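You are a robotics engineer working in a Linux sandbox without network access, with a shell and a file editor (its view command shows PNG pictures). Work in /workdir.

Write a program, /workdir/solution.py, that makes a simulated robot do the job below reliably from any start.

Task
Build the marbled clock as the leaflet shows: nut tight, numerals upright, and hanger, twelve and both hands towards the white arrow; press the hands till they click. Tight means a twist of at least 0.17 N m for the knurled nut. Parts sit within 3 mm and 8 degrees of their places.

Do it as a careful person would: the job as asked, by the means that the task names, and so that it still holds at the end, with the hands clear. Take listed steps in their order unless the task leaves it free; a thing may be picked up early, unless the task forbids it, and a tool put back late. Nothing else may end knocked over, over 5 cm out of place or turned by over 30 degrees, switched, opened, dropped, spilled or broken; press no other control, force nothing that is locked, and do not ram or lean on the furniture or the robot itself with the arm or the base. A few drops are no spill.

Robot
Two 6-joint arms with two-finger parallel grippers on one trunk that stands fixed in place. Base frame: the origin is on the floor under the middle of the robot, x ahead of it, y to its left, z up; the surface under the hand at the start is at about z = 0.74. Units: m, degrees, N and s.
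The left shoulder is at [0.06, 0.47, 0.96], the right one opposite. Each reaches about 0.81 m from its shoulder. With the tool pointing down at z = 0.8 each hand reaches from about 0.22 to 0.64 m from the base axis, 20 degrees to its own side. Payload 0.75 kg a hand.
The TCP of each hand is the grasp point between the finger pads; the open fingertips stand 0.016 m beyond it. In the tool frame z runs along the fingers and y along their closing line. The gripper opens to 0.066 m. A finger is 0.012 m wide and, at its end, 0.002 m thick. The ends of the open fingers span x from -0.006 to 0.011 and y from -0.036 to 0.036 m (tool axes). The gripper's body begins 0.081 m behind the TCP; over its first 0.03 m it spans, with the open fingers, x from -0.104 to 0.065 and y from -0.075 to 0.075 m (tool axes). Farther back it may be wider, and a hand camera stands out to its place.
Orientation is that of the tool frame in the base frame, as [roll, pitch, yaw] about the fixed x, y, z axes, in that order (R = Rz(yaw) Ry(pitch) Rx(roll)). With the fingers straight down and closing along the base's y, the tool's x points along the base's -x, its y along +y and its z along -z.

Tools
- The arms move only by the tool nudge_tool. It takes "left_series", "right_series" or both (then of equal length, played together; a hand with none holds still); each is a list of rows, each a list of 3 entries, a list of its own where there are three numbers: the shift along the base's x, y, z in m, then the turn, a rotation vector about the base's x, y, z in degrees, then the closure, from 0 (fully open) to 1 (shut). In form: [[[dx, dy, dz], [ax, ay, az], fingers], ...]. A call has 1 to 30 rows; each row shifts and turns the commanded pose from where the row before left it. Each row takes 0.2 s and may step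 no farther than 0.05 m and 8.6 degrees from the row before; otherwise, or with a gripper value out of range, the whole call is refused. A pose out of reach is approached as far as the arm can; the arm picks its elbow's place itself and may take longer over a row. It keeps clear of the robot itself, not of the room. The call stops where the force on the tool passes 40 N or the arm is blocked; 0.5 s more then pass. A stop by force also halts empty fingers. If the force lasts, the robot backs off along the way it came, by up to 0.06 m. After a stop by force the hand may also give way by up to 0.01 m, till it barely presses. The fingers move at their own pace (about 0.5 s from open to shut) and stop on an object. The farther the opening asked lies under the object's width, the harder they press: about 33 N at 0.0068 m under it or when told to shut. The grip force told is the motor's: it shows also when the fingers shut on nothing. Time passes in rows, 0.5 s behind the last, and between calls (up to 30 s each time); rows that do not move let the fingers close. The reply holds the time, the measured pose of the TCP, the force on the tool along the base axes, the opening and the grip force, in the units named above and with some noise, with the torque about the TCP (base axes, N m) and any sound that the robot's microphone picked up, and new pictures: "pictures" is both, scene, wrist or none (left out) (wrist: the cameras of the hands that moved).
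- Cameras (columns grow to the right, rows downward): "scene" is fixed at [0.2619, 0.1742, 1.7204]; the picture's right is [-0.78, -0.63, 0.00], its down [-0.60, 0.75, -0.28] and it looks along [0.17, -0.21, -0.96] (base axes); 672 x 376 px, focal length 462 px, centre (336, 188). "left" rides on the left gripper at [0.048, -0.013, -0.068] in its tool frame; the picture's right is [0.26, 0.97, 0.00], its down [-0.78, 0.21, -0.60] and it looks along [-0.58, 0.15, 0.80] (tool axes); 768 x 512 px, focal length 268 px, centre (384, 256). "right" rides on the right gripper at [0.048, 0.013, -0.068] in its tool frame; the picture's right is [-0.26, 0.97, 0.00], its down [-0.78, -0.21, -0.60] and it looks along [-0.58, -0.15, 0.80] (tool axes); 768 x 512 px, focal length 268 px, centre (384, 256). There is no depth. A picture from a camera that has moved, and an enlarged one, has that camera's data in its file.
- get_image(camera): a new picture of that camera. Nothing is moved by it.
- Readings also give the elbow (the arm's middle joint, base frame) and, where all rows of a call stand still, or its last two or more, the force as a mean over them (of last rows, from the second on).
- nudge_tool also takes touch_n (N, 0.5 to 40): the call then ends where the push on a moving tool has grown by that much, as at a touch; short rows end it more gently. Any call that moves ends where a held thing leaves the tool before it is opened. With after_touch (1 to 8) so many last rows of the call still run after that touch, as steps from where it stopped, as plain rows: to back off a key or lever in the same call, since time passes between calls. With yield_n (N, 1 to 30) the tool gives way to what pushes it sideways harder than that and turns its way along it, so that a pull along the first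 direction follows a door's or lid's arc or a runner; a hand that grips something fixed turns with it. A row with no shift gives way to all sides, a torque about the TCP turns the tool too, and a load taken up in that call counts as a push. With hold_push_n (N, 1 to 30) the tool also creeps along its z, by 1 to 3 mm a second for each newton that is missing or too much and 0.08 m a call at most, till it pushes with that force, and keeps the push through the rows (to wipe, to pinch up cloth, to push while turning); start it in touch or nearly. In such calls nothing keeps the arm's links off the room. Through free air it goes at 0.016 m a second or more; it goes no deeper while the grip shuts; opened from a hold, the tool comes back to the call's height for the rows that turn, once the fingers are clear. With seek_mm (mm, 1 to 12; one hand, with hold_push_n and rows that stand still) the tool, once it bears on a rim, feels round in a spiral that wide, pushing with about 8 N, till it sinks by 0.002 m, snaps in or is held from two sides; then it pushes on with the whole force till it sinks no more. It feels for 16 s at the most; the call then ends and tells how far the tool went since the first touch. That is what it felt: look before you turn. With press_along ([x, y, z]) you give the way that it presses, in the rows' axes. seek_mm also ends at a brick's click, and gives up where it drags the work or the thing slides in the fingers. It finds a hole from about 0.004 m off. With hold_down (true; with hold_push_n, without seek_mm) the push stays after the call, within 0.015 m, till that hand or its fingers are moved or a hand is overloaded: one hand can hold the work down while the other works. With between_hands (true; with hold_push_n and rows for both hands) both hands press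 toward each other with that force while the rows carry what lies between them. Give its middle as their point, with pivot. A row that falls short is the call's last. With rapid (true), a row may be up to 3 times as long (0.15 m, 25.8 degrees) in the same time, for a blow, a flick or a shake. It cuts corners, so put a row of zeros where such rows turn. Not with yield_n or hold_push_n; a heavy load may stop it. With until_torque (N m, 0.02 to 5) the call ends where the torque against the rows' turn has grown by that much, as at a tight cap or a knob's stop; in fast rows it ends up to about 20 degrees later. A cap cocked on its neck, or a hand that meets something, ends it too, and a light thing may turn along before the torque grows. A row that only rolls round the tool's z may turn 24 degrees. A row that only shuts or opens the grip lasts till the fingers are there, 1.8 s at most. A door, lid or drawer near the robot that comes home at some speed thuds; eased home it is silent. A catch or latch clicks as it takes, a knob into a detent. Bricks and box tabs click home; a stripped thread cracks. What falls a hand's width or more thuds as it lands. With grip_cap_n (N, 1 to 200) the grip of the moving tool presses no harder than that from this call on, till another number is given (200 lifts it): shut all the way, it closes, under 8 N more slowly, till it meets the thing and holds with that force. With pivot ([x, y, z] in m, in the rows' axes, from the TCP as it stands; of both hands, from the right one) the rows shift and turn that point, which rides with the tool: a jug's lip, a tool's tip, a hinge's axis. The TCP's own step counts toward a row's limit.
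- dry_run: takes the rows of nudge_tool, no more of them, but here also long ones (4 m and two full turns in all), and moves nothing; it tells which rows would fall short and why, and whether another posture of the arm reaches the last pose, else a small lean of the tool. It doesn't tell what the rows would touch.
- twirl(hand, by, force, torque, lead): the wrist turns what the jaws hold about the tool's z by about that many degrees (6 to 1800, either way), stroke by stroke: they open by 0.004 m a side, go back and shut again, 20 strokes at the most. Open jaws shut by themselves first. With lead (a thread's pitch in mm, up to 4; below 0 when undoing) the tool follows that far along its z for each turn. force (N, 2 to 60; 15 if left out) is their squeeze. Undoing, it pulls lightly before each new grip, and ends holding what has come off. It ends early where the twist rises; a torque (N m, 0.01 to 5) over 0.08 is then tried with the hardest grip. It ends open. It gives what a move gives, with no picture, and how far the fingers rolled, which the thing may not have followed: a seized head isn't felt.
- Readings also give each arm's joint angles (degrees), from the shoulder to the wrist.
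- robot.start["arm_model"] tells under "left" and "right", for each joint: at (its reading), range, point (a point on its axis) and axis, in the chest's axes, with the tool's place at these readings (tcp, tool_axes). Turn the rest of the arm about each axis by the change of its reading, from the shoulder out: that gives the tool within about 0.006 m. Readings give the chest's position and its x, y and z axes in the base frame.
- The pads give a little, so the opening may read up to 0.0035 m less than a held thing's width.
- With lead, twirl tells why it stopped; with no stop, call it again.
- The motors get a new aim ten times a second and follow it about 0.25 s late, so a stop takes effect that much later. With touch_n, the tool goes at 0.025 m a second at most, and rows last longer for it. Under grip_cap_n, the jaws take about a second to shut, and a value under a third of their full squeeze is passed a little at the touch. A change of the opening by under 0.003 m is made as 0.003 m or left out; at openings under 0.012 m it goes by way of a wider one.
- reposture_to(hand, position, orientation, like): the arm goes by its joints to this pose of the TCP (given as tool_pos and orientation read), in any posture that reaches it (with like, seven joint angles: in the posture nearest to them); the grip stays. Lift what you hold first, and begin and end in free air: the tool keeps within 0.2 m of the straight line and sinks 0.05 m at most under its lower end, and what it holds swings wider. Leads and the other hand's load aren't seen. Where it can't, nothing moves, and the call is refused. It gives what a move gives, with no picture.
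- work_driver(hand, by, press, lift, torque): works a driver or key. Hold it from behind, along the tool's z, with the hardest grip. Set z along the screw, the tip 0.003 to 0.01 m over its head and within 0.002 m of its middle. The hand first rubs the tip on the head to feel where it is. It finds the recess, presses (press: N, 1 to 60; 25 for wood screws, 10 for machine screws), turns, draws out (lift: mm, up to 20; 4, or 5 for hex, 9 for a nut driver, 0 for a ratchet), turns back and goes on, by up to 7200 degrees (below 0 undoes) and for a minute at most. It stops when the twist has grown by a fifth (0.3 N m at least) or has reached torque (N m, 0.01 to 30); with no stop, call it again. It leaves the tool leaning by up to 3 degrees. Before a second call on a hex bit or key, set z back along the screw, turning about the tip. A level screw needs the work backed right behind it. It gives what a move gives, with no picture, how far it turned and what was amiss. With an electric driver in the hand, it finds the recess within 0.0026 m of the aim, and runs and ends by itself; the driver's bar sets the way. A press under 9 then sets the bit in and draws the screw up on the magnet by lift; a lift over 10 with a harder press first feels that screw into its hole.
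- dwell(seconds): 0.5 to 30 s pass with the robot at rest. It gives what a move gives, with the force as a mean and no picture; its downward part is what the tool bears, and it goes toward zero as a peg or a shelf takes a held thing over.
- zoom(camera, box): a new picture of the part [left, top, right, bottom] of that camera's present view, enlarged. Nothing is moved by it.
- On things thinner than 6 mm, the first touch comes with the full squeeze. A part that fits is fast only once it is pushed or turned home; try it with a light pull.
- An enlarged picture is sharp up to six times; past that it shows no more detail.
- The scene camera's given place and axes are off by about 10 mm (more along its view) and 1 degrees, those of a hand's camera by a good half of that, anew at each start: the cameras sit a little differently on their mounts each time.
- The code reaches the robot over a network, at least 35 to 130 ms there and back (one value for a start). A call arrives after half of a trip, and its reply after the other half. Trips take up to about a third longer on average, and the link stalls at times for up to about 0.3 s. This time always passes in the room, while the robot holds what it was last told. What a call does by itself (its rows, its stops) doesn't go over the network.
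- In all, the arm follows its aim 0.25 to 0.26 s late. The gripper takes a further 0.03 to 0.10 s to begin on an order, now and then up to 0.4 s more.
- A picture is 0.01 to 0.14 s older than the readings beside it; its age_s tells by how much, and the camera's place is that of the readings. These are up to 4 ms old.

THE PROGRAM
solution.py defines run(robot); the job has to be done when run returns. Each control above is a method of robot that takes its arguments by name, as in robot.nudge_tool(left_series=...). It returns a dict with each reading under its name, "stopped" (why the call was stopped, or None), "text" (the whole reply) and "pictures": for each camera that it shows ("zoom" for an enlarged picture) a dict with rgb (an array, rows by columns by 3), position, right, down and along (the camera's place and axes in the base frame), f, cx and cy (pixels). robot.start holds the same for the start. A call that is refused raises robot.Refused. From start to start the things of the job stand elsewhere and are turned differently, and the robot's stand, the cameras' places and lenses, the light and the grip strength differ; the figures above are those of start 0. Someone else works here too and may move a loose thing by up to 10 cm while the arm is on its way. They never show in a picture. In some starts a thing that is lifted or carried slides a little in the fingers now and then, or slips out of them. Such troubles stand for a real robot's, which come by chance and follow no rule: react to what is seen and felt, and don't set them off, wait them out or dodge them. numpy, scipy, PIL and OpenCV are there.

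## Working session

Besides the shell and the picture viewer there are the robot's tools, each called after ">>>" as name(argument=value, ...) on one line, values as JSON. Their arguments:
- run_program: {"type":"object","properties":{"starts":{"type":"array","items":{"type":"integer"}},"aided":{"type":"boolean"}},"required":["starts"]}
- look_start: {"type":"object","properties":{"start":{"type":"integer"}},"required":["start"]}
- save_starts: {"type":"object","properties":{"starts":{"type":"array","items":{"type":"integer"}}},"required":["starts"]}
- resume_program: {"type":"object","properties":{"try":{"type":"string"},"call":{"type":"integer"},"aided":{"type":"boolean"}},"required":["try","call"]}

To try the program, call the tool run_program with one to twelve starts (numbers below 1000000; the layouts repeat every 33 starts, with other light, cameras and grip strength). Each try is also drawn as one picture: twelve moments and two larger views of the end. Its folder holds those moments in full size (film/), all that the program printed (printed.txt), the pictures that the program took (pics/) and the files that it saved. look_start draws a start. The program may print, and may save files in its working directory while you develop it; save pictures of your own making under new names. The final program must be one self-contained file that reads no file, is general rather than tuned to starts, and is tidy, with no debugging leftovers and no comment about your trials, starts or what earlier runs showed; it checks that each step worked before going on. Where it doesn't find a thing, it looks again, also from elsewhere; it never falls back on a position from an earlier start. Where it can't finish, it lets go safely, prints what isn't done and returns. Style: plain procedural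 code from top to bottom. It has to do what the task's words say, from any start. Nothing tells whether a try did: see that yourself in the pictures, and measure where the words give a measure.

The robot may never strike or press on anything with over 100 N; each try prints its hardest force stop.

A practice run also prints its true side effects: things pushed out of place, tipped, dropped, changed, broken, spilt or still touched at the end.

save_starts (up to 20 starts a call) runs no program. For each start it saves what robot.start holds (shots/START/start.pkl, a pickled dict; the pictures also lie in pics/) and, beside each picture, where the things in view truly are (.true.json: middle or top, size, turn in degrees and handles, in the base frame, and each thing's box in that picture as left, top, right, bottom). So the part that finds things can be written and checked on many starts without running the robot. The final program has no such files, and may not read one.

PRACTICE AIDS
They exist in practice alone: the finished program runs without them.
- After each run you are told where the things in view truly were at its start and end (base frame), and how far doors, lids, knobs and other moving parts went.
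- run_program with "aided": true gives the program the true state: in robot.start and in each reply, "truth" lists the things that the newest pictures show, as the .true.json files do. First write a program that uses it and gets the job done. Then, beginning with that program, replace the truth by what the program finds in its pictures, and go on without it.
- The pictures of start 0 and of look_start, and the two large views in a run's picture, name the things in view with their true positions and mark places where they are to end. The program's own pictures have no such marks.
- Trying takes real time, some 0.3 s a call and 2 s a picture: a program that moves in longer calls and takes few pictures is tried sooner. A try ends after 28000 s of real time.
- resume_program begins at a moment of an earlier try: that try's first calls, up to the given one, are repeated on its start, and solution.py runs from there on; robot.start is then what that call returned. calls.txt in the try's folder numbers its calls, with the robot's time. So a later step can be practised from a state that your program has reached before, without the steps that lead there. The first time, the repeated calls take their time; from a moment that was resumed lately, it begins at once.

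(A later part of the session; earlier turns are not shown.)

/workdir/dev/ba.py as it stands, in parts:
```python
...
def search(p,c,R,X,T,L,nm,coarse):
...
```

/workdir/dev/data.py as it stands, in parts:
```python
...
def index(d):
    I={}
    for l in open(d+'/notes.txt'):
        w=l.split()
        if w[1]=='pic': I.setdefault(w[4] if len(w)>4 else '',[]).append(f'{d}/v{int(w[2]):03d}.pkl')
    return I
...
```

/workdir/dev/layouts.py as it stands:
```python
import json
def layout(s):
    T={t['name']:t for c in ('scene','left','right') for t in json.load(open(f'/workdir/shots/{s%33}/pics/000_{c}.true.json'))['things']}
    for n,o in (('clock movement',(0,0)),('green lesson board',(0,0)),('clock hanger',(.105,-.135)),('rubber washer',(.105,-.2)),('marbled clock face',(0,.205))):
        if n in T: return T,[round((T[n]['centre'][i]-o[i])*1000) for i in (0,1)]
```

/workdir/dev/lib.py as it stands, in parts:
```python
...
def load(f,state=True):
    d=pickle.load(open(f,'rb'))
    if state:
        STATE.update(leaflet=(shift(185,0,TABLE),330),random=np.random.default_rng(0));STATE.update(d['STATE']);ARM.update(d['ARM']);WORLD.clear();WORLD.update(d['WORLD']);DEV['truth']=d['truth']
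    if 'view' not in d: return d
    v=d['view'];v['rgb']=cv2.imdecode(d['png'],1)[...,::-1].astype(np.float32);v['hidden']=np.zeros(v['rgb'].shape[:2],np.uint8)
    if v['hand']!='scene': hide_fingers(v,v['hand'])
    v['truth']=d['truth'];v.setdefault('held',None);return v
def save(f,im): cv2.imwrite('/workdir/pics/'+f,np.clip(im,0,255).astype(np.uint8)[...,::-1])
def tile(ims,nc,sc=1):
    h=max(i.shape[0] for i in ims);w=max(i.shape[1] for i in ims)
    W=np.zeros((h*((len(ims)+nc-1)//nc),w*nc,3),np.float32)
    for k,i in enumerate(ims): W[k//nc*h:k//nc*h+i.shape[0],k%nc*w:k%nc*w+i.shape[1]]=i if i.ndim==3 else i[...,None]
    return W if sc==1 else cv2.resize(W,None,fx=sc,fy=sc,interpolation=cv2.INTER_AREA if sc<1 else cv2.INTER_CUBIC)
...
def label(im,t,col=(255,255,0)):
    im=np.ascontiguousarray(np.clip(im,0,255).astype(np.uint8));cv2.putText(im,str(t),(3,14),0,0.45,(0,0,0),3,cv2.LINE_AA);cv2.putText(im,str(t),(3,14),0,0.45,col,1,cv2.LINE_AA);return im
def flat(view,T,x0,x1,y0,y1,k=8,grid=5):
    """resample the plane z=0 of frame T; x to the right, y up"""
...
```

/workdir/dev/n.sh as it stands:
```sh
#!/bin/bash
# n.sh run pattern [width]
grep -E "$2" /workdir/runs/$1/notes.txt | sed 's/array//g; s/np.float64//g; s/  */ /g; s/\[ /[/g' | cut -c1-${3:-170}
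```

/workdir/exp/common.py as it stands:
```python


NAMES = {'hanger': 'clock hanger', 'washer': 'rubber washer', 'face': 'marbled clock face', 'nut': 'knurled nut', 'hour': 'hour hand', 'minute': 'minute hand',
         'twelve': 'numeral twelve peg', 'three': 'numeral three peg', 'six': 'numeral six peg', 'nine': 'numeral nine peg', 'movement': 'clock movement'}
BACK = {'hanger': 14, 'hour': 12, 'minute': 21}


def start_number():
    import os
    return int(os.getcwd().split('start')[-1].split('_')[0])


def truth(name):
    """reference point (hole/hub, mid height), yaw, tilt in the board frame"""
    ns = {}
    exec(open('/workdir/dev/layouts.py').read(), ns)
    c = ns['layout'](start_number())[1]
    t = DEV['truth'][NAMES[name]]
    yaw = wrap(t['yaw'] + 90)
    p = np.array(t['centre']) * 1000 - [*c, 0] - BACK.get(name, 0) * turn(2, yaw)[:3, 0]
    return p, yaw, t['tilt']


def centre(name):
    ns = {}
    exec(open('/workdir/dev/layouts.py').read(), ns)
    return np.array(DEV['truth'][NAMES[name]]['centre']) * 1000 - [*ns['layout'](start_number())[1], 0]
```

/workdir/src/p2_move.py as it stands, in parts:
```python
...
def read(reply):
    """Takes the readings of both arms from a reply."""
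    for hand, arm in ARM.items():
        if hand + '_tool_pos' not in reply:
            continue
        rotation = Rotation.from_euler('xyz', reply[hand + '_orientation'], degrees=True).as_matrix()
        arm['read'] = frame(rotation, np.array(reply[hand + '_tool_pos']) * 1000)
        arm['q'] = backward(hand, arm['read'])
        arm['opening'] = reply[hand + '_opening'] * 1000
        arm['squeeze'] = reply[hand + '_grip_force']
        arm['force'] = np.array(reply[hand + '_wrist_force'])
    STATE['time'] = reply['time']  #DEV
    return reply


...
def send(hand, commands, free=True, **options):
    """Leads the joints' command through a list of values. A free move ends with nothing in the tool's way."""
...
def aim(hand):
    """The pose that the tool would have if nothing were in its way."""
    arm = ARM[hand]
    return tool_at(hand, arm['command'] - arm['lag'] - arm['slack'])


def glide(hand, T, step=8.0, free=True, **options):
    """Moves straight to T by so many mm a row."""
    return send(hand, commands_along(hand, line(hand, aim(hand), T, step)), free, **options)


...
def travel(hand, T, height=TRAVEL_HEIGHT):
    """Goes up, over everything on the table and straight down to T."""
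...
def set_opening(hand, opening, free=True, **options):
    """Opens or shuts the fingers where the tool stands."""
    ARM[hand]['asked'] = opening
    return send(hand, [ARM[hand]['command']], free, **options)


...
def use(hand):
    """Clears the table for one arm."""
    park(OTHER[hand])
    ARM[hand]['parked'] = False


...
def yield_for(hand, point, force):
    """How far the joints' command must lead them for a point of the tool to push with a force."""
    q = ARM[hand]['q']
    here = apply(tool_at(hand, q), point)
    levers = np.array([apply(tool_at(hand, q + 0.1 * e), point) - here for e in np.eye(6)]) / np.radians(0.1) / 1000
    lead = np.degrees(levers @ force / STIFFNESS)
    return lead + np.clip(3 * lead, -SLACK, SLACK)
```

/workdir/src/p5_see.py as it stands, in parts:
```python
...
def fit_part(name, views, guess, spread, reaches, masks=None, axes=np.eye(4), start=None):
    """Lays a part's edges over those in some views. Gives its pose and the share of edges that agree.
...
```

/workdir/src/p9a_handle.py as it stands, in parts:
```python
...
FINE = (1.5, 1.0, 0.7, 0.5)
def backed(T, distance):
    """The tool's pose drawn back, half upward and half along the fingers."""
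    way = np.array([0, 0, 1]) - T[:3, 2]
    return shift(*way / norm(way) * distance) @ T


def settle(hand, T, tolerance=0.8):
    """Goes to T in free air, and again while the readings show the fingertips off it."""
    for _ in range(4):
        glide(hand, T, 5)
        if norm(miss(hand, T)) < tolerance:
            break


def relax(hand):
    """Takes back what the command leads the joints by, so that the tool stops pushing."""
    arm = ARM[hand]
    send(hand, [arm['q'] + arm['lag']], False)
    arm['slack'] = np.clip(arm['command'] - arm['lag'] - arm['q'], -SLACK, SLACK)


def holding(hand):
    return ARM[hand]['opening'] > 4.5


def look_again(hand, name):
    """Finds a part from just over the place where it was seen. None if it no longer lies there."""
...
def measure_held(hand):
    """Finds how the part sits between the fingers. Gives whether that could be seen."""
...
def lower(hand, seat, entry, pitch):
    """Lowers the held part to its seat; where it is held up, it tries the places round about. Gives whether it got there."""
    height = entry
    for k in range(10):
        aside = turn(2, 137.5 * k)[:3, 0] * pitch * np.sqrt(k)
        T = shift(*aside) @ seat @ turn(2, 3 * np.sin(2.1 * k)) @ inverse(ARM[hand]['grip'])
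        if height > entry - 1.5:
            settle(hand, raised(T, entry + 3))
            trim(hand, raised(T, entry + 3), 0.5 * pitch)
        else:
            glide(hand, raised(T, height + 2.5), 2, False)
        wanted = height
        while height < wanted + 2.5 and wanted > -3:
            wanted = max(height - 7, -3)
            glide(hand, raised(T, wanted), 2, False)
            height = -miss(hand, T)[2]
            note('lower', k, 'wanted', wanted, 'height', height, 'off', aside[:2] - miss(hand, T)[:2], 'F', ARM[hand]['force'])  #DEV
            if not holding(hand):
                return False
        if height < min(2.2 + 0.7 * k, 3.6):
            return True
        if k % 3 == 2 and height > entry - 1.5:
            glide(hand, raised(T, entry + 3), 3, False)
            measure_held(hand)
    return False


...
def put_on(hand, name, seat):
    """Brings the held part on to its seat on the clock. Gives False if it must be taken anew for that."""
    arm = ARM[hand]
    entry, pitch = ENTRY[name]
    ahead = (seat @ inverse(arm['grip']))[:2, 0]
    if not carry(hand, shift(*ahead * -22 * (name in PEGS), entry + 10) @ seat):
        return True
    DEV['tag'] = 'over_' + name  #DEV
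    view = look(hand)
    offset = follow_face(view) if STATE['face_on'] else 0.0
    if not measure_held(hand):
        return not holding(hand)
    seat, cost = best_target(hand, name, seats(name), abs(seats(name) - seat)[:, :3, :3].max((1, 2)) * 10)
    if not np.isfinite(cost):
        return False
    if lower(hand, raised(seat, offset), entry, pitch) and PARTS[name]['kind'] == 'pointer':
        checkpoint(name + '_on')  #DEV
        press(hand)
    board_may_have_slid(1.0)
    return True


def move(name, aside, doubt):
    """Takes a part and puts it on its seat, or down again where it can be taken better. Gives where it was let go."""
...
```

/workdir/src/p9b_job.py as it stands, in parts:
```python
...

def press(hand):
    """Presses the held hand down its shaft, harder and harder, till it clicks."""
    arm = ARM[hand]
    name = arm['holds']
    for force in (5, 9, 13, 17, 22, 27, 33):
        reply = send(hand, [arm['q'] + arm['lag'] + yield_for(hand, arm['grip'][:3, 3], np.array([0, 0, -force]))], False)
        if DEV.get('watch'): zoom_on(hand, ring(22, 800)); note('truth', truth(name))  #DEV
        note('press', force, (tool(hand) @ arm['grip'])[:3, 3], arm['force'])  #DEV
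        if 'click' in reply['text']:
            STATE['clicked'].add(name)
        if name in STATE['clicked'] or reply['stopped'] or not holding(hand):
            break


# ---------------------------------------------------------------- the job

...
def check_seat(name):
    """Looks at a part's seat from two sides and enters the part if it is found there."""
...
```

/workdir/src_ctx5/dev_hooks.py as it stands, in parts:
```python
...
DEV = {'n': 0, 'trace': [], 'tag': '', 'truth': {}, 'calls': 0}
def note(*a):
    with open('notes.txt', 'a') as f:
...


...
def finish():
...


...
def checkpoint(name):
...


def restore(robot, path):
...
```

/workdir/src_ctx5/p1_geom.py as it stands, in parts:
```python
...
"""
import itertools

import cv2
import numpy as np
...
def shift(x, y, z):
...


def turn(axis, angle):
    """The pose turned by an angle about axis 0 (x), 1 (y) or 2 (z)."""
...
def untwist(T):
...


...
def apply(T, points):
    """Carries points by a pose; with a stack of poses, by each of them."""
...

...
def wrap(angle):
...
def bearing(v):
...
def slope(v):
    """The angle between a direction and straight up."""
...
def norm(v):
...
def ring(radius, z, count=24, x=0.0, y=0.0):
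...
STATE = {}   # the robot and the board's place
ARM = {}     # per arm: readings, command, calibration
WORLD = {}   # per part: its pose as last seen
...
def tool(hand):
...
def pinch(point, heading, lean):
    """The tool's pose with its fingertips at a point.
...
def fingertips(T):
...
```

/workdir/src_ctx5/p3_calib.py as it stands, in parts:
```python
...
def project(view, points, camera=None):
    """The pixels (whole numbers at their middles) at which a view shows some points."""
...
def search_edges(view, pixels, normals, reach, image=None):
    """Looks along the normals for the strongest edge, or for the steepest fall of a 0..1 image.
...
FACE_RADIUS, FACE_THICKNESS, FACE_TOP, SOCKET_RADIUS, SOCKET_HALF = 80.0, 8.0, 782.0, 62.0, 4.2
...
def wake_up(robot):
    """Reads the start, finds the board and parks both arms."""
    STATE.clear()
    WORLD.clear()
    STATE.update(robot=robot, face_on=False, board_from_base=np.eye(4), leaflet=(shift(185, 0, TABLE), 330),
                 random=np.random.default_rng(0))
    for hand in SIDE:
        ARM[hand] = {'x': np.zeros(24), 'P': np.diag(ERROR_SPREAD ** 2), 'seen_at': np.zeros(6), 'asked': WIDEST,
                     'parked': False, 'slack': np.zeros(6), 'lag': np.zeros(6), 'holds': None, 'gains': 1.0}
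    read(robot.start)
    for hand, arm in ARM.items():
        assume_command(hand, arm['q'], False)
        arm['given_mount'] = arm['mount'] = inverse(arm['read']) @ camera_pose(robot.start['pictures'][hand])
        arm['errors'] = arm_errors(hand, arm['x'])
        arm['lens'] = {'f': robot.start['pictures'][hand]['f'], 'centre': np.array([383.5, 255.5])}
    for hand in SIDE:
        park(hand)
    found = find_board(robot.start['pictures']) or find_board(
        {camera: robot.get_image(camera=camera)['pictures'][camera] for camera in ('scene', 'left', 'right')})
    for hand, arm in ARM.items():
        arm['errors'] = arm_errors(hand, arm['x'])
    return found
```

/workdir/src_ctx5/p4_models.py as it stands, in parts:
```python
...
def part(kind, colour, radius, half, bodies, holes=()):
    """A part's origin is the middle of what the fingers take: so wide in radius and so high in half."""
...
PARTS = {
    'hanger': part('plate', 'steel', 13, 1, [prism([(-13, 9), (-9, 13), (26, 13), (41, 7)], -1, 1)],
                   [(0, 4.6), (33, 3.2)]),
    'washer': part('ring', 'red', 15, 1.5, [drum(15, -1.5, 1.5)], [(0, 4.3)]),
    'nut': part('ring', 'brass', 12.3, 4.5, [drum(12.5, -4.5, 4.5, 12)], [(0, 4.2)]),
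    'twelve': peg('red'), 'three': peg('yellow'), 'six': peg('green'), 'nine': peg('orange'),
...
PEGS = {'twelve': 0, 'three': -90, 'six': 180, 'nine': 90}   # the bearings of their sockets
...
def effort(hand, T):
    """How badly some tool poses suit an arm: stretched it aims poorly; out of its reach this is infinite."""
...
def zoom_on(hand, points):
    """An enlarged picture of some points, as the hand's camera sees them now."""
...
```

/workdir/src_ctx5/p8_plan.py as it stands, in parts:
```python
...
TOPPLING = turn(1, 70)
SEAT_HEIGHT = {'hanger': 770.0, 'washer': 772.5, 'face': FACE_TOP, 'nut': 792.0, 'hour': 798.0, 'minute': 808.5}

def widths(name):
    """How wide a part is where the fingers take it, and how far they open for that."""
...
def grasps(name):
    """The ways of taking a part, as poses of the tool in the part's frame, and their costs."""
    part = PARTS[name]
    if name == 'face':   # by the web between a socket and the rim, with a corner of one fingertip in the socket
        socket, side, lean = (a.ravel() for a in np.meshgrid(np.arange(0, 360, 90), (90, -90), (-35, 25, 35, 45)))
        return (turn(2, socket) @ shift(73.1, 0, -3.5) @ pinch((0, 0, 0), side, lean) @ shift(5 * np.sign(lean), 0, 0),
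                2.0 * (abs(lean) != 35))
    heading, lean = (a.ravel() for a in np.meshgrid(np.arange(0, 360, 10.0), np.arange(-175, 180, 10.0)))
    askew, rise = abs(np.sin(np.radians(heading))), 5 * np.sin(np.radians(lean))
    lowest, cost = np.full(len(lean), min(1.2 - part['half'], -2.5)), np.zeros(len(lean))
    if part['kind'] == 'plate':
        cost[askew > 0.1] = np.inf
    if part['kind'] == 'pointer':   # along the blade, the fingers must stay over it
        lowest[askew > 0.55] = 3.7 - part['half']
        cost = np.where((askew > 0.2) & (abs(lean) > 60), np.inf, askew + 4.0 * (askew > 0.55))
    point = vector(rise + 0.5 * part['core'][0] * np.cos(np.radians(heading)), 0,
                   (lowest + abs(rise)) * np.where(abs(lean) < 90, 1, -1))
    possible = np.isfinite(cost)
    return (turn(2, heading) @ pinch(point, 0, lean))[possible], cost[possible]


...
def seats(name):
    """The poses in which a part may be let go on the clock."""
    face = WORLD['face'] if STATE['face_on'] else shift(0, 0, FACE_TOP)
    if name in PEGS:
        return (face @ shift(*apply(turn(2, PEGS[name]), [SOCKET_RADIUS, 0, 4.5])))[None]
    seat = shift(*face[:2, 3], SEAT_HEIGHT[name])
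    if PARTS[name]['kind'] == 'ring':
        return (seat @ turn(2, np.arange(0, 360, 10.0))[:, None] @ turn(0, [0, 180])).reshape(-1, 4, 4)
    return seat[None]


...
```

View /workdir/pics/a.png

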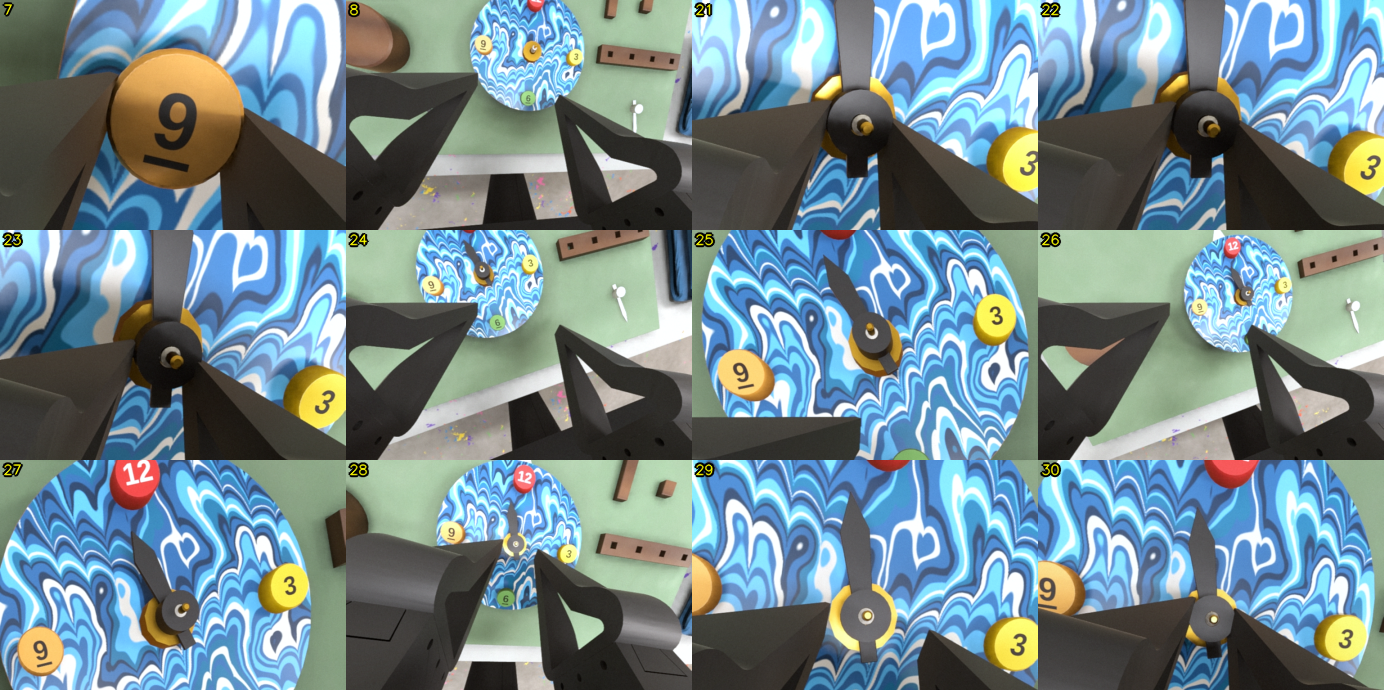

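```bash
cd /workdir && cat > /tmp/t.py <<'EOF'
exec(open('/workdir/dev/lib.py').read())
ims=[]
for i in (16,17,18,19,20):
    v=load(f'runs/028_start12/v{i:03d}.pkl'); T=tool('left')
    print(i,ARM['left']['q'],'tool',fingertips(T),bearing(T[:3,1]),slope(T[:3,1]),90-slope(T[:3,0]),'grip',untwist(T@ARM['left']['grip']),ARM['left']['opening'])
    ims.append(label(cv2.resize(v['rgb'],None,fx=.6,fy=.6),i))
v=load('runs/028_start12/v004.pkl');print(untwist(WORLD['face']),[ (k,t['yaw']) for k,t in v['truth'].items() if 'face' in k])
ims.append(label(cv2.resize(v['rgb'],None,fx=.6,fy=.6),4))
save('a.png',tile(ims,3))
EOF
python3 /tmp/t.py; dev/n.sh 027_start12 '^ *[0-9.]+ face' 110 | sed -n '8,40p'
```

```text
16 [  57.31   47.38   63.6   -22.9    52.09 -122.67] tool [  0.03  -1.01 818.96] -101.16110942090917 90.23356674239966 25.037654894672798 grip [ -1.93  -0.67 819.9   -0.06   0.06  -0.02] 15.7
17 [  57.42   49.85   63.03  -23.91   51.33 -118.45] tool [  0.69  -0.02 797.96] -98.1060902091994 89.88401896405499 24.822001053267186 grip [ -1.3    0.18 798.53  -0.72   0.5    3.22] 15.5
18 [  57.03   49.7    63.02  -22.2    51.32 -118.48] tool [ -0.15   0.38 797.68] -97.06984074812485 88.749310613232 23.721467696181023 grip [ -2.13   0.56 798.29  -1.67   1.76   4.25] 15.100000000000001
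19 [  56.35   49.47   63.32  -19.77   50.69 -118.19] tool [ -0.37   0.81 796.51] -95.32620754685537 86.73057932548099 22.230088446157964 grip [ -2.34   0.95 797.18  -3.48   3.47   5.93] 14.9
20 [  55.64   49.42   63.19  -16.57   50.6  -118.19] tool [ -1.93   0.54 795.1 ] -93.24944361888659 84.66935916888852 20.023402956298625 grip [ -3.87   0.64 795.84  -5.32   5.8    7.86] 15.5
[  0.55   1.57 782.     0.     0.    -3.46] [('marbled clock face', -92.0)]
 371.8 face [0.98 -0.37 781.86 0.04 0.08 -1.02] 56 71 44 48
 393.6 face [0.04 0.02 781.53 -0.02 -0.05 -1.17] 78 93 56 60
 396.1 face [0.14 -0.11 781.74 0.04 -0.04 -1.16] 62 74 47 52
 402.7 face [-0.14 0.89 782.15 -0.11 -0.01 -1.15] 50 71 43 48
 754.5 face [0.39 0.84 781.85 -0.06 -0.1 -2.69] 76 95 35 44
 756.8 face [0.67 0.68 781.69 -0.07 0.03 -2.7 ] 60 72 44 53
 792.5 face [0.11 0.71 781.55 0.05 0.2 -2.72] 50 62 22 25
 807.3 face [0.12 1.07 782. 0.01 0.04 -2.14] 43 56 21 30
 809.8 face [0.27 1.12 782.1 0.02 -0.02 -2.08] 73 95 40 48
 828.7 face [0.25 1.46 782.2 0.04 0.07 -2.26] 45 47 19 20
 846.0 face [0.53 1.27 782.07 -0.08 0.01 -2.59] 31 37 15 17
 848.7 face [0.86 2.05 782.34 -0.06 0.07 -1.57] 21 29 18 22
 868.3 face [0.81 1.29 781.56 -0.03 -0.01 -2.37] 22 26 16 16
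1053.1 face [0.41 0.58 782.17 -0.03 -0.09 -2.61] 27 28 16 16
1109.9 face [0.04 1.51 782.14 0.08 -0.05 -1.93] 78 89 15 18
1112.4 face [0.55 1.57 781.45 0. 0.06 -3.46] 24 32 3 8
1426.3 face [-0.2 1.26 781.85 -0.01 0.02 -1.13] 37 38 7 12
1467.5 face [-0.03 0.94 781.68 -0.02 -0.01 -2.14] 20 21 2 3
1470.3 face [0.16 0.8 782.25 0.04 -0.03 -5.46] 23 28 4 5
```

View /workdir/pics/a.png

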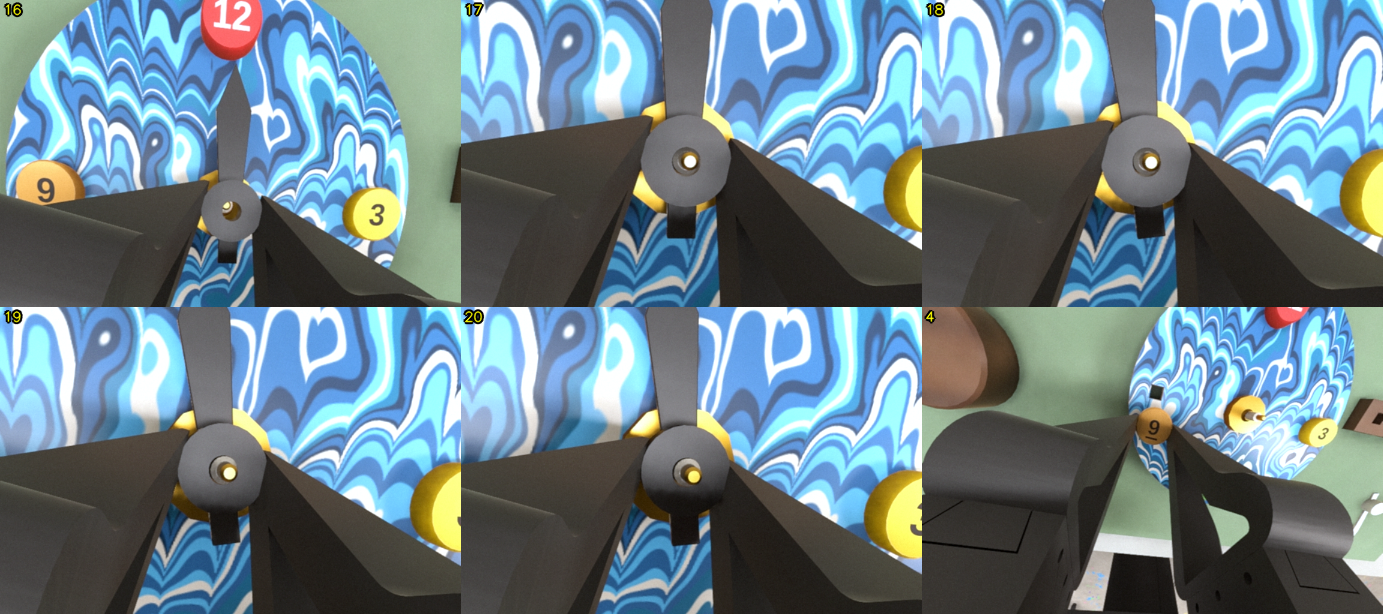

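```bash
cd /workdir && cat > /tmp/t.py <<'EOF'
exec(open('/workdir/dev/lib.py').read())
ims=[]
for i,name in ((29,'hour'),(13,'hour')):
    v=load(f'runs/028_start12/v{i:03d}.pkl')
    T=WORLD[name] if name in WORLD else tool('left')@ARM['left']['grip']
    T,s=fit_part(name,[v],T,[2,2,1,1,1,4],(2.5,)+FINE);print(v['tag'],s)
    T=T@shift(0,0,PARTS[name]['half'])
    ims.append(flat(v,T,-11,11,-11,11,22,0))
    a=np.arange(0,360,1.5);n=turn(2,a)[:,:3,0]
    px=project(v,apply(T,n*8.3));nn=project(v,apply(T,n*9.3))-px;k=norm(nn);e,f=search_edges(v,px,nn/k[:,None],0.7*k.mean())
    r=8.3+((e-px)*nn/k[:,None]).sum(1)/k
    print([ (m,round(abs(np.mean((r[f]-r[f].mean())*np.exp(1j*m*np.radians(a[f]))))*2,3),round(np.degrees(np.angle(np.mean((r[f]-r[f].mean())*np.exp(1j*m*np.radians(a[f])))))/m,1)) for m in (8,10,12,14,16)],r[f].mean())
for f in sorted(glob.glob('runs/027_start*/v0[2-6]*.pkl')):
    d=pickle.load(open(f,'rb'))
    if d['view']['tag']=='inspect_minute' and d['view']['f']>400:
        v=load(f); W=pickle.load(open(os.path.dirname(f)+'/cp_found.pkl','rb'))['WORLD']
        T,s=fit_part('minute',[v],W['minute'],[2,2,1,1,1,4],(2.5,)+FINE)
        if s>.6: ims.append(flat(v,T@shift(0,0,5.5),-11,11,-11,11,22,0))
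save('a.png',tile(ims[:3],3))
EOF
python3 /tmp/t.py; tail -3 runs/028_start12/calls.txt | cut -c1-150; grep -n '^970' runs/028_start12/calls.txt | cut -c1-150
```

```text
pick_hour 0.94
[(8, np.float64(0.007), np.float64(-4.6)), (10, np.float64(0.01), np.float64(15.7)), (12, np.float64(0.005), np.float64(12.5)), (14, np.float64(0.004), np.float64(7.8)), (16, np.float64(0.003), np.float64(6.8))] 8.529777655689472
pick_hour 0.67
[(8, np.float64(0.007), np.float64(12.7)), (10, np.float64(0.003), np.float64(-5.7)), (12, np.float64(0.008), np.float64(-8.7)), (14, np.float64(0.004), np.float64(10.9)), (16, np.float64(0.004), np.float64(4.6))] 8.534129612809865
1571 1968.6 s get_image
1572 1968.9 s zoom
1573 1973.1 s nudge_tool
970:970 1257.8 s nudge_tool
```

View /workdir/pics/a.png

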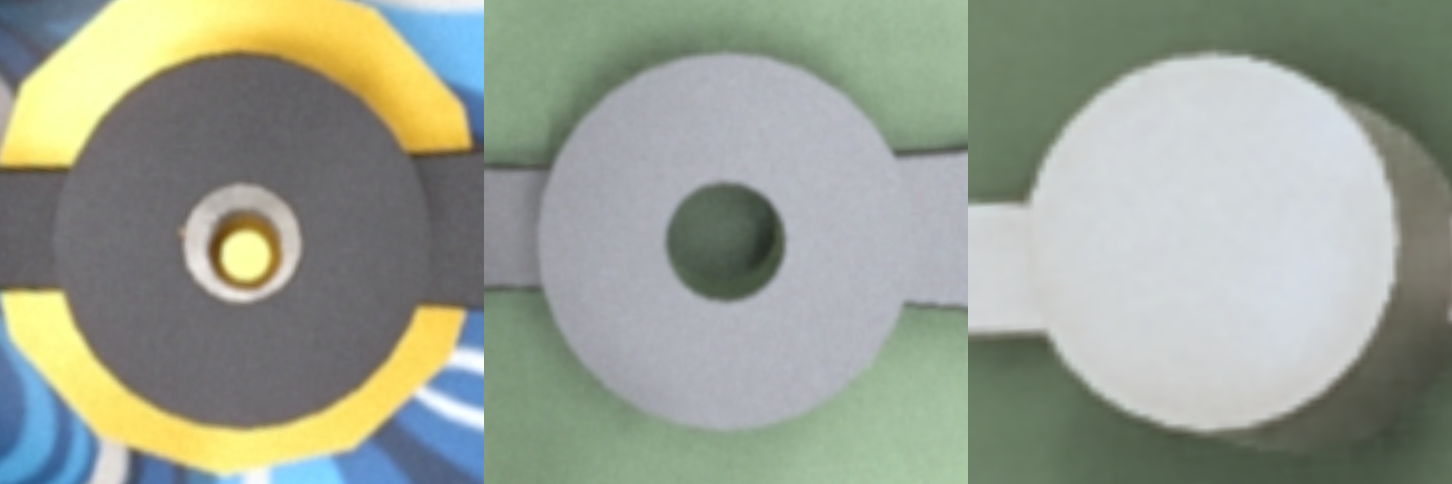

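```bash
cd /workdir && cat build.sh && cat > exp/e12.py <<'EOF'


def run(robot):
    restore(robot, '/workdir/runs/028_start12/cp_nine.pkl')
    for name, hand in (('hour', 'left'), ('minute', 'right')):
        use(hand)
        arm = ARM[hand]
        arm['asked'] = widths(name)[1]
        best = min((effort(hand, WORLD[name] @ turn(2, h) @ pinch((0, 0, 0), 0, 15)), h) for h in (0, 180))[1]
        for heading in (-30, -22.5, -15, -7.5, 0, 7.5, 15, 22.5, 30):
            G = turn(2, best + heading) @ pinch((1.3, 0, 2.5 - PARTS[name]['half']), 0, 15)
            travel(hand, backed(WORLD[name] @ G, 28))
            WORLD[name] = look_again(hand, name)
            before = truth(name)[1]
            T = WORLD[name] @ G
            settle(hand, backed(T, 5))
            glide(hand, T, 2, False)
            set_opening(hand, 0, False, grip_cap_n=200)
            zoom_on(hand, ring(20, 755) + WORLD[name][:3, 3] * [1, 1, 0])
            print(name, heading, 'rel before %.1f after %.1f' % tuple(wrap(bearing(tool(hand)[:3, 1]) + 90 - best - y) for y in (before, truth(name)[1])), round(arm['opening'], 1))
            set_opening(hand, widths(name)[1], False)
            glide(hand, backed(T, 28))
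    finish()
EOF
./build.sh "exp/common.py exp/e12.py"
```

```text
#!/bin/bash
# usage: build.sh [experiment.py]   -> solution.py (development build)
cd /workdir
cat src/p[0-9]*.py src/dev_hooks.py $1 > solution.py
python3 -c "import ast;ast.parse(open('/workdir/solution.py').read())"
```

>>> resume_program(try="028_start12", call=944, aided=true)

```text
start 12: the program ran to its end; ended at 1414 s after 206 calls; force stops 0; side effects: none; picture: runs/029_start12/film.png
truly, at the start (base frame, m): clock hanger middle [0.555, -0.135, 0.761], turned -90.0 degrees; rubber washer middle [0.555, -0.2, 0.761], turned 90.0 degrees; marbled clock face middle [0.45, 0.205, 0.786], turned -65.0 degrees; numeral twelve peg middle [0.607, -0.205, 0.76], turned -166.0 degrees; numeral three peg middle [0.431, -0.236, 0.76], turned -59.0 degrees; numeral six peg middle [0.351, -0.062, 0.76], turned -75.0 degrees; numeral nine peg middle [0.315, 0.062, 0.76], turned -50.0 degrees; knurled nut middle [0.507, -0.282, 0.756], turned 81.0 degrees; hour hand middle [0.338, 0.136, 0.756], turned 113.0 degrees; minute hand middle [0.361, -0.219, 0.757], turned 102.0 degrees; clock movement middle [0.45, 0.0, 0.78], turned -90.0 degrees; green lesson board middle [0.45, 0.0, 0.761], turned -90.0 degrees; thin pin middle [0.336, 0.385, 0.774], turned 90.0 degrees; thick pin middle [0.374, 0.386, 0.774], turned 90.0 degrees; thick pin middle [0.415, 0.386, 0.774], turned 90.0 degrees; thick pin middle [0.335, 0.424, 0.774], turned 90.0 degrees
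truly, at the end (base frame, m): marbled clock face middle [0.451, 0.0, 0.778], turned -91.0 degrees; numeral six peg middle [0.389, 0.001, 0.783], turned -92.0 degrees; knurled nut middle [0.45, 0.0, 0.786], turned 132.0 degrees; hour hand middle [0.335, 0.138, 0.756], turned 114.0 degrees; minute hand middle [0.36, -0.22, 0.757], turned 101.0 degrees; folded paint shirt middle [0.44, -0.43, 0.75], turned -91.0 degrees; folded paint shirt middle [0.43, -0.435, 0.771], turned -89.0 degrees; green lesson board middle [0.45, 0.0, 0.761], turned -90.0 degrees; thin pin middle [0.455, 0.426, 0.774], turned 90.0 degrees; thick pin middle [0.335, 0.424, 0.774], turned 90.0 degrees; thin pin middle [0.336, 0.385, 0.774], turned 90.0 degrees; thick pin middle [0.415, 0.386, 0.774], turned 90.0 degrees; pin block middle [0.395, 0.405, 0.753], turned -90.0 degrees; comb bar middle [0.525, 0.68, 0.826], turned -90.0 degrees; comb handle middle [0.332, 0.68, 0.772], turned -90.0 degrees; clamp knob middle [0.535, 0.405, 0.749], turned 90.0 degrees
hour -30 rel before -29.8 after -29.8 15.3
hour -22.5 rel before -22.5 after -22.5 14.9
hour -15 rel before -15.4 after -15.4 15.5
hour -7.5 rel before -7.6 after -8.6 15.7
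hour 0 rel before -0.3 after -0.3 15.8
hour 7.5 rel before 7.2 after 7.2 15.8
hour 15 rel before 14.4 after 15.4 15.3
hour 22.5 rel before 23.0 after 23.0 14.9
hour 30 rel before 30.5 after 29.5 15.3
minute -30 rel before -29.6 after -28.6 15.8
minute -22.5 rel before -22.1 after -22.1 15.7
minute -15 rel before -15.0 after -15.0 15.8
minute -7.5 rel before -7.0 after -8.0 16.0
minute 0 rel before -0.5 after -0.5 16.2
minute 7.5 rel before 7.4 after 8.4 16.0
minute 15 rel before 15.3 after 15.3 15.8
minute 22.5 rel before 22.4 after 22.4 15.7
minute 30 rel before 29.7 after 29.7 15.8
```

```bash
cd /workdir && python3 - <<'EOF'
s=open('src/p8_plan.py').read()
s=s.replace('''    heading, lean = (a.ravel() for a in np.meshgrid(np.arange(0, 360, 10.0), np.arange(-175, 180, 10.0)))
''','''    headings = np.arange(0, 360, 22.5 if part['kind'] == 'pointer' else 10.0)
    heading, lean = (a.ravel() for a in np.meshgrid(headings, np.arange(-175, 180, 10.0)))
''')
s=s.replace('''    if part['kind'] == 'pointer':   # along the blade, the fingers must stay over it
        lowest[askew > 0.55] = 3.7 - part['half']
        cost = np.where((askew > 0.2) & (abs(lean) > 60), np.inf, askew + 4.0 * (askew > 0.55))
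''','''    if part['kind'] == 'pointer':   # its hub has eight flats; along the blade, the fingers must stay over that
        lowest[askew > 0.55] = 3.7 - part['half']
        cost = np.where((askew > 0.2) & (abs(lean) > 60), np.inf, 5.0 * (askew > 0.55) + 4.0 * (heading % 45 == 0))
''')
s=s.replace("'hour': 798.0, 'minute': 808.5}","'hour': 797.5, 'minute': 808.5}")
s=s.replace('''    seat = shift(*face[:2, 3], SEAT_HEIGHT[name])
''','''    seat = shift(*face[:2, 3], SEAT_HEIGHT[name]) @ turn(2, bearing(face[:3, 0]) / 2)
''')
open('src/p8_plan.py','w').write(s)

s=open('src/p9a_handle.py').read()
s=s.replace("@ seat @ turn(2, 3 * np.sin(2.1 * k)) @","@ seat @ turn(2, 3 * np.sin(2.1 * k) * (ARM[hand]['holds'] in PEGS)) @")
s=s.replace("ahead * -22 *","ahead * -27 *")
s=s.replace("        press(hand)\n","        press(hand, seat)\n")
open('src/p9a_handle.py','w').write(s)

s=open('src/p2_move.py').read()
s=s.replace('''    STATE['time'] = reply['time']  #DEV
''','''        if arm['holds'] and re.search('heard:.*(snap|click)', reply['text']):
            STATE['clicked'].add(arm['holds'])
    STATE['time'] = reply['time']  #DEV
''')
open('src/p2_move.py','w').write(s)
s=open('src/p1_geom.py').read()
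s=s.replace("import itertools\n","import itertools\nimport re\n")
open('src/p1_geom.py','w').write(s)
s=open('src/p3_calib.py').read()
s=s.replace("                 random=np.random.default_rng(0))","                 clicked=set(), random=np.random.default_rng(0))")
open('src/p3_calib.py','w').write(s)

s=open('src/p9b_job.py').read()
a=s.index('def press(');b=s.index('# ---------------------------------------------------------------- the job')
s=s[:a]+'''def point_along(hand, seat):
    """Turns the held part about its hole till it points the way of its seat. Gives whether it does."""
    for _ in range(4):
        relax(hand)
        if not measure_held(hand):
            return False
        T = tool(hand) @ ARM[hand]['grip']
        error = wrap(bearing(seat[:3, 0]) - bearing(T[:3, 0]))
        note('point', error, T[:3, 3], slope(T[:3, 2]))  #DEV
        if abs(error) < 1.5:
            break
        glide(hand, shift(*T[:3, 3]) @ turn(2, error) @ shift(*-T[:3, 3]) @ aim(hand), 2, False)
    return abs(error) < 3


def press(hand, seat):
    """Presses the held hand down its shaft, harder and harder, till it clicks; the wrist is kept from giving way."""
    arm = ARM[hand]
    name = arm['holds']
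    if not point_along(hand, seat):
        return
    start, drift = arm['q'], np.zeros(6)
    for force in (6, 9, 12, 15, 19, 23, 28, 34, 40):
        lead = yield_for(hand, arm['grip'][:3, 3], np.array([0, 0, -force]))
        reply = send(hand, [start + arm['lag'] + lead - drift], False)
        drift[3:] += 0.8 * (arm['q'] - start)[3:]
        if DEV.get('watch'): zoom_on(hand, ring(22, 800)); note('truth', truth(name))  #DEV
        note('press', force, untwist(tool(hand) @ arm['grip']), arm['force'], arm['q'] - start, arm['opening'])  #DEV
        if name in STATE['clicked'] or reply['stopped'] or not holding(hand):
            break


'''+s[b:]
open('src/p9b_job.py','w').write(s)
EOF
cat > exp/e13.py <<'EOF'


def run(robot):
    restore(robot, '/workdir/runs/028_start12/cp_nine.pkl')
    WORLD['face'] = shift(0, 0.3, FACE_TOP) @ turn(2, -1.5)
    DEV['watch'] = True
    for name in ('hour', 'minute'):
        move(name, False, 0)
        check_seat(name)
        note('STEP', name, STATE['clicked'], truth(name))
        checkpoint(name)
    finish()
EOF
./build.sh "exp/common.py exp/e13.py"
```

```text
(no output)
```

>>> resume_program(try="028_start12", call=944, aided=true)

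```text
start 12: the program ran to its end; ended at 1364 s after 124 calls; force stops 0; side effects: none; picture: runs/030_start12/film.png
truly, at the start (base frame, m): clock hanger middle [0.555, -0.135, 0.761], turned -90.0 degrees; rubber washer middle [0.555, -0.2, 0.761], turned 90.0 degrees; marbled clock face middle [0.45, 0.205, 0.786], turned -65.0 degrees; numeral twelve peg middle [0.607, -0.205, 0.76], turned -166.0 degrees; numeral three peg middle [0.431, -0.236, 0.76], turned -59.0 degrees; numeral six peg middle [0.351, -0.062, 0.76], turned -75.0 degrees; numeral nine peg middle [0.315, 0.062, 0.76], turned -50.0 degrees; knurled nut middle [0.507, -0.282, 0.756], turned 81.0 degrees; hour hand middle [0.338, 0.136, 0.756], turned 113.0 degrees; minute hand middle [0.361, -0.219, 0.757], turned 102.0 degrees; clock movement middle [0.45, 0.0, 0.78], turned -90.0 degrees; green lesson board middle [0.45, 0.0, 0.761], turned -90.0 degrees; thin pin middle [0.336, 0.385, 0.774], turned 90.0 degrees; thick pin middle [0.374, 0.386, 0.774], turned 90.0 degrees; thick pin middle [0.415, 0.386, 0.774], turned 90.0 degrees; thick pin middle [0.335, 0.424, 0.774], turned 90.0 degrees
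truly, at the end (base frame, m): marbled clock face middle [0.451, 0.001, 0.778], turned -92.0 degrees; numeral twelve peg middle [0.512, 0.0, 0.783], turned -92.0 degrees; numeral three peg middle [0.449, -0.061, 0.783], turned -92.0 degrees; numeral six peg middle [0.389, 0.002, 0.783], turned -92.0 degrees; numeral nine peg middle [0.453, 0.063, 0.783], turned -92.0 degrees; knurled nut middle [0.45, 0.001, 0.786], turned 132.0 degrees; hour hand middle [0.462, 0.001, 0.797], turned -90.0 degrees; minute hand middle [0.471, 0.0, 0.808], turned -91.0 degrees; clock movement middle [0.45, 0.001, 0.78], turned -90.0 degrees; green lesson board middle [0.45, 0.0, 0.761], turned -90.0 degrees; pin block middle [0.395, 0.405, 0.753], turned -90.0 degrees; comb bar middle [0.525, 0.68, 0.826], turned -90.0 degrees; comb handle middle [0.332, 0.68, 0.772], turned -90.0 degrees; clamp knob middle [0.535, 0.405, 0.749], turned 90.0 degrees; cork strip middle [0.408, 0.68, 0.754], turned -90.0 degrees; batten rest middle [0.37, 0.68, 0.746], turned -90.0 degrees
```

```bash
cd /workdir && dev/n.sh 030_start12 'lower|STEP|REPLY|BEHIND|press|truth|check |held |again |picked|targets|plan|search|CHECKP|point' 170 | grep -v ' pic ' | head -70
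```

```text
1210.0 plan hour left total 2.06 rest 2.03 lean 25.01 G [-7.23 2.99 12.33] [-0.38 -0.92 0. ]
1221.9 again hour [-0.03 -0.82 0.17 -1.69 0.77 0.02] 0.99 0.8
1229.4 picked hour miss [-0.12 -0.64 -0.82] opening 14.9 q [41.51 47.1 77.9 15.13 75.38 36.31]
1232.5 held hour [0.33 -0.18 0.8 -0.15 -0.49 1.58] outline 0.99 share 0.62 match 1.0 opening 14.9
1232.5 targets hour direct 2.02 staged 8.08 True
1246.0 held hour [-0.03 -0.02 -0.26 0.21 0.27 -0.07] outline 0.97 share 0.9 match 1.0 opening 14.9
1252.5 lower 0 wanted 6.5 height 10.76 off [2. -0.25] F [0.9 0.3 4.9]
1255.5 lower 1 wanted 3.76 height 13.08 off [1.94 -0.48] F [-0.3 -0.1 9.7]
1264.6 lower 2 wanted 6.08 height 13.82 off [0.44 -3.2 ] F [-0.8 -0.1 7.1]
1266.0 held hour [-0.01 -0.03 -0.03 0.25 -0.15 -0.03] outline 0.94 share 0.9 match 1.0 opening 14.9
1274.8 lower 3 wanted 6.82 height 8.73 off [0.57 0.63] F [1.5 -2.2 4.5]
1276.0 lower 3 wanted 1.73 height 2.72 off [0.89 1.96] F [-3. 6.5 2.4]
1277.3 lower 3 wanted -3 height 0.82 off [1.61 1.9 ] F [-8. 11.3 7.9]
1277.3 CHECKPOINT hour_on call 992
1278.1 held hour [0.03 0.06 -0.08 -0.03 0.12 -0.17] outline 0.95 share 0.89 match 1.0 opening 14.9
1278.1 point 0.05 [0.21 0.79 798.46] 0.29
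1279.2 truth (([0., 1., 798.]), 0.0, 1)
1279.2 press 6 [-0.22 0.83 798.23 -0.77 0.91 -0.23] [-0.2 2.8 9.5] [-0.21 -0.07 0.08 1.02 -0.13 -0.06] 14.9
1280.2 truth (([0., 1., 798.]), 0.0, 1)
1280.2 press 9 [-0.35 0.92 798.16 -0.81 1.01 -0.01] [1.5 0.6 10.8] [-0.21 -0.06 0.03 1.07 -0.03 0.12] 14.9
1281.2 truth (([0., 1., 798.]), 0.0, 1)
1281.2 press 12 [-0.52 1.05 798.12 -0.68 0.92 -0.11] [5.8 -7.9 12.7] [-0.16 -0.07 0.08 0.9 -0.01 0.14] 14.9
1282.2 REPLY left None ['heard: snap']
1282.2 truth (([0., 1., 797.]), 0.0, 1)
1282.2 press 15 [-0.32 0.83 797.21 -0.42 0.67 -0.28] [0. 0.8 13.6] [-0.06 0.11 -0.05 0.46 0.02 0.27] 14.9
1291.2 check hour [-0.65 -0.6 0.23 0.04 0.47 0.37] share 0.87 match 1.0 offsets [-0.18 0.05]
1291.2 STEP hour {'hour'} (([0., 1., 797.]), 0.0, 0)
1291.2 CHECKPOINT hour call 1012
1291.2 plan minute right total 2.78 rest 2.05 lean 25.02 G [-7.23 -2.99 10.83] [0.38 -0.92 0. ]
1306.4 again minute [0.19 0.1 -0.51 1.93 -0.35 -0.61] 0.99 0.94
1314.9 picked minute miss [-1.55 -0.11 -0.81] opening 15.7 q [39.68 47.45 77.59 -2.46 80.43 8.02]
1317.9 held minute [-0.08 0.04 0.19 0.59 0.27 0.64] outline 0.99 share 0.93 match 1.0 opening 15.7
1317.9 targets minute direct 0.07 staged 8.12 True
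1329.7 held minute [0.19 -0.24 0.91 -0.28 0.32 0.09] outline 0.92 share 0.88 match 1.0 opening 15.7
1336.1 lower 0 wanted -2.5 height 4.53 off [2.23 2.18] F [2.8 4.5 7.8]
1344.9 lower 1 wanted -2.47 height 4.61 off [1.22 1.91] F [0.6 1.8 7.4]
1352.6 lower 2 wanted -2.39 height 0.6 off [0.07 -1.06] F [-2.5 -2.9 6.6]
1352.6 CHECKPOINT minute_on call 1054
1353.4 held minute [-0.25 0.01 -0.24 -0.66 1.57 -0.17] outline 0.84 share 0.93 match 1.0 opening 15.7
1353.4 point 0.14 [0.09 0.67 808.52] 1.51
1354.6 REPLY right None ['heard: snap']
1354.6 truth (([0. , 0.37, 807. ]), -1.0, 2)
1354.6 press 6 [-0.16 0.4 807.74 -0.28 1.65 -1.01] [0.8 0.1 9.4] [-0.09 -0.05 0.22 0.33 -0.26 -0.01] 15.7
1364.0 check minute [-0.67 -0.49 -1.23 1.19 -1.26 -0.22] share 0.83 match 1.0 offsets [-0.37 -0.52]
1364.0 STEP minute {'minute', 'hour'} (([0. , 0.37, 808. ]), -1.0, 0)
1364.0 CHECKPOINT minute call 1068
```

```bash
cd /workdir && for s in 12 3; do dev/n.sh 027_start$s 'swing'; dev/n.sh 027_start$s 'stroke' 210 | sed 's/tips.*\(opening\)/\1/' | sed -n '1,3p;9p;13,40p'; done
```

```text
 396.1 swing 4.99 right -75.0 8 -35
 416.8 stroke 0 twists [0.08 0.13 0.08 0.04 0. -0.05 0.12 0.23] rise -0.02 opening 22.3
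 433.5 stroke 120 twists [0.22 0.11 0.08 0.12 0.1 -0.01 0.07 0.17 0.22] rise -0.0 opening 23.8
 451.4 stroke 240 twists [0.18 0.08 0.11 0.1 0.01 -0.01 -0.05 0.16] rise -0.07 opening 22.3
 562.4 stroke 960 twists [0.15 0.15 0.08 0.05 0.04 0.01 0.18 0.08] rise -0.14 opening 23.6
 635.6 stroke 1440 twists [0.24 0.07 0.05 0.07 0.01 0.02 0.05 0.15 0.15] rise -0.05 opening 23.4
 652.5 stroke 1560 twists [0.17 0.12 0.08 0.05 0.06 0.13 0.05 0.22 0.21] rise 0.01 opening 23.9
 668.5 stroke 1680 twists [0.14 0.03 0.1 0.08 0.06 0.01 0.08 0.17] rise -0.03 opening 22.3
 686.5 stroke 1800 twists [0.29 0.22 0.05 0.07 0.1 0.03 0.02 0.04 0.18 0.27] rise 0.07 opening 23.4
 703.5 stroke 1920 twists [-0.02 0.11 0.1 0.05 -0.02 0.05 0.05 0.15] rise -0.05 opening 23.9
 721.4 stroke 2040 twists [0.12 0.11 0.14 0.08 0. 0.09 0.32 0.21 0.38] rise 0.21 opening 22.3
 734.6 stroke 2160 twists [0.28 0.16 0.22 0.33 0.39] rise 0.3 opening 22.3
 744.1 stroke 2205 twists [0.63] rise 0.5 opening 22.9
 443.7 swing 3.51 left -150.0 10 -15
 462.5 stroke 0 twists [0.09 0.13 0.12 0.08 0.1 0.11 0.05 0.08 0.05 0.08] rise -0.17 opening 23.8
 482.9 stroke 150 twists [0.06 0.1 0.07 0.06 0.08 0.1 0.07 0.05 0.05 0.13] rise 0.06 opening 23.5
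 501.3 stroke 300 twists [0.13 0.1 0.02 0.08 0.08 0.05 0.06 0.05 0.07 0.06] rise -0.05 opening 22.2
 619.6 stroke 1200 twists [0.13 0.1 0.04 0.09 0.07 0.06 0.03 0.03 0.04 0.09] rise 0.01 opening 22.2
 693.1 stroke 1800 twists [0.04 0.09 0.05 0.02 0.1 0.04 0.07 0.04 0.08 0.08] rise -0.02 opening 22.2
 713.3 stroke 1950 twists [0.07 0.09 0.09 0.06 0.01 0.05 0.07 0.02 0.06 0.1 ] rise 0.01 opening 22.2
 731.7 stroke 2100 twists [0.09 0.13 0.1 0.11 0.13 0.07 0.24 0.31] rise 0.26 opening 22.2
 743.4 stroke 2210 twists [0.19 0.09 0.09 0.29 0.36] rise 0.28 opening 22.2
```

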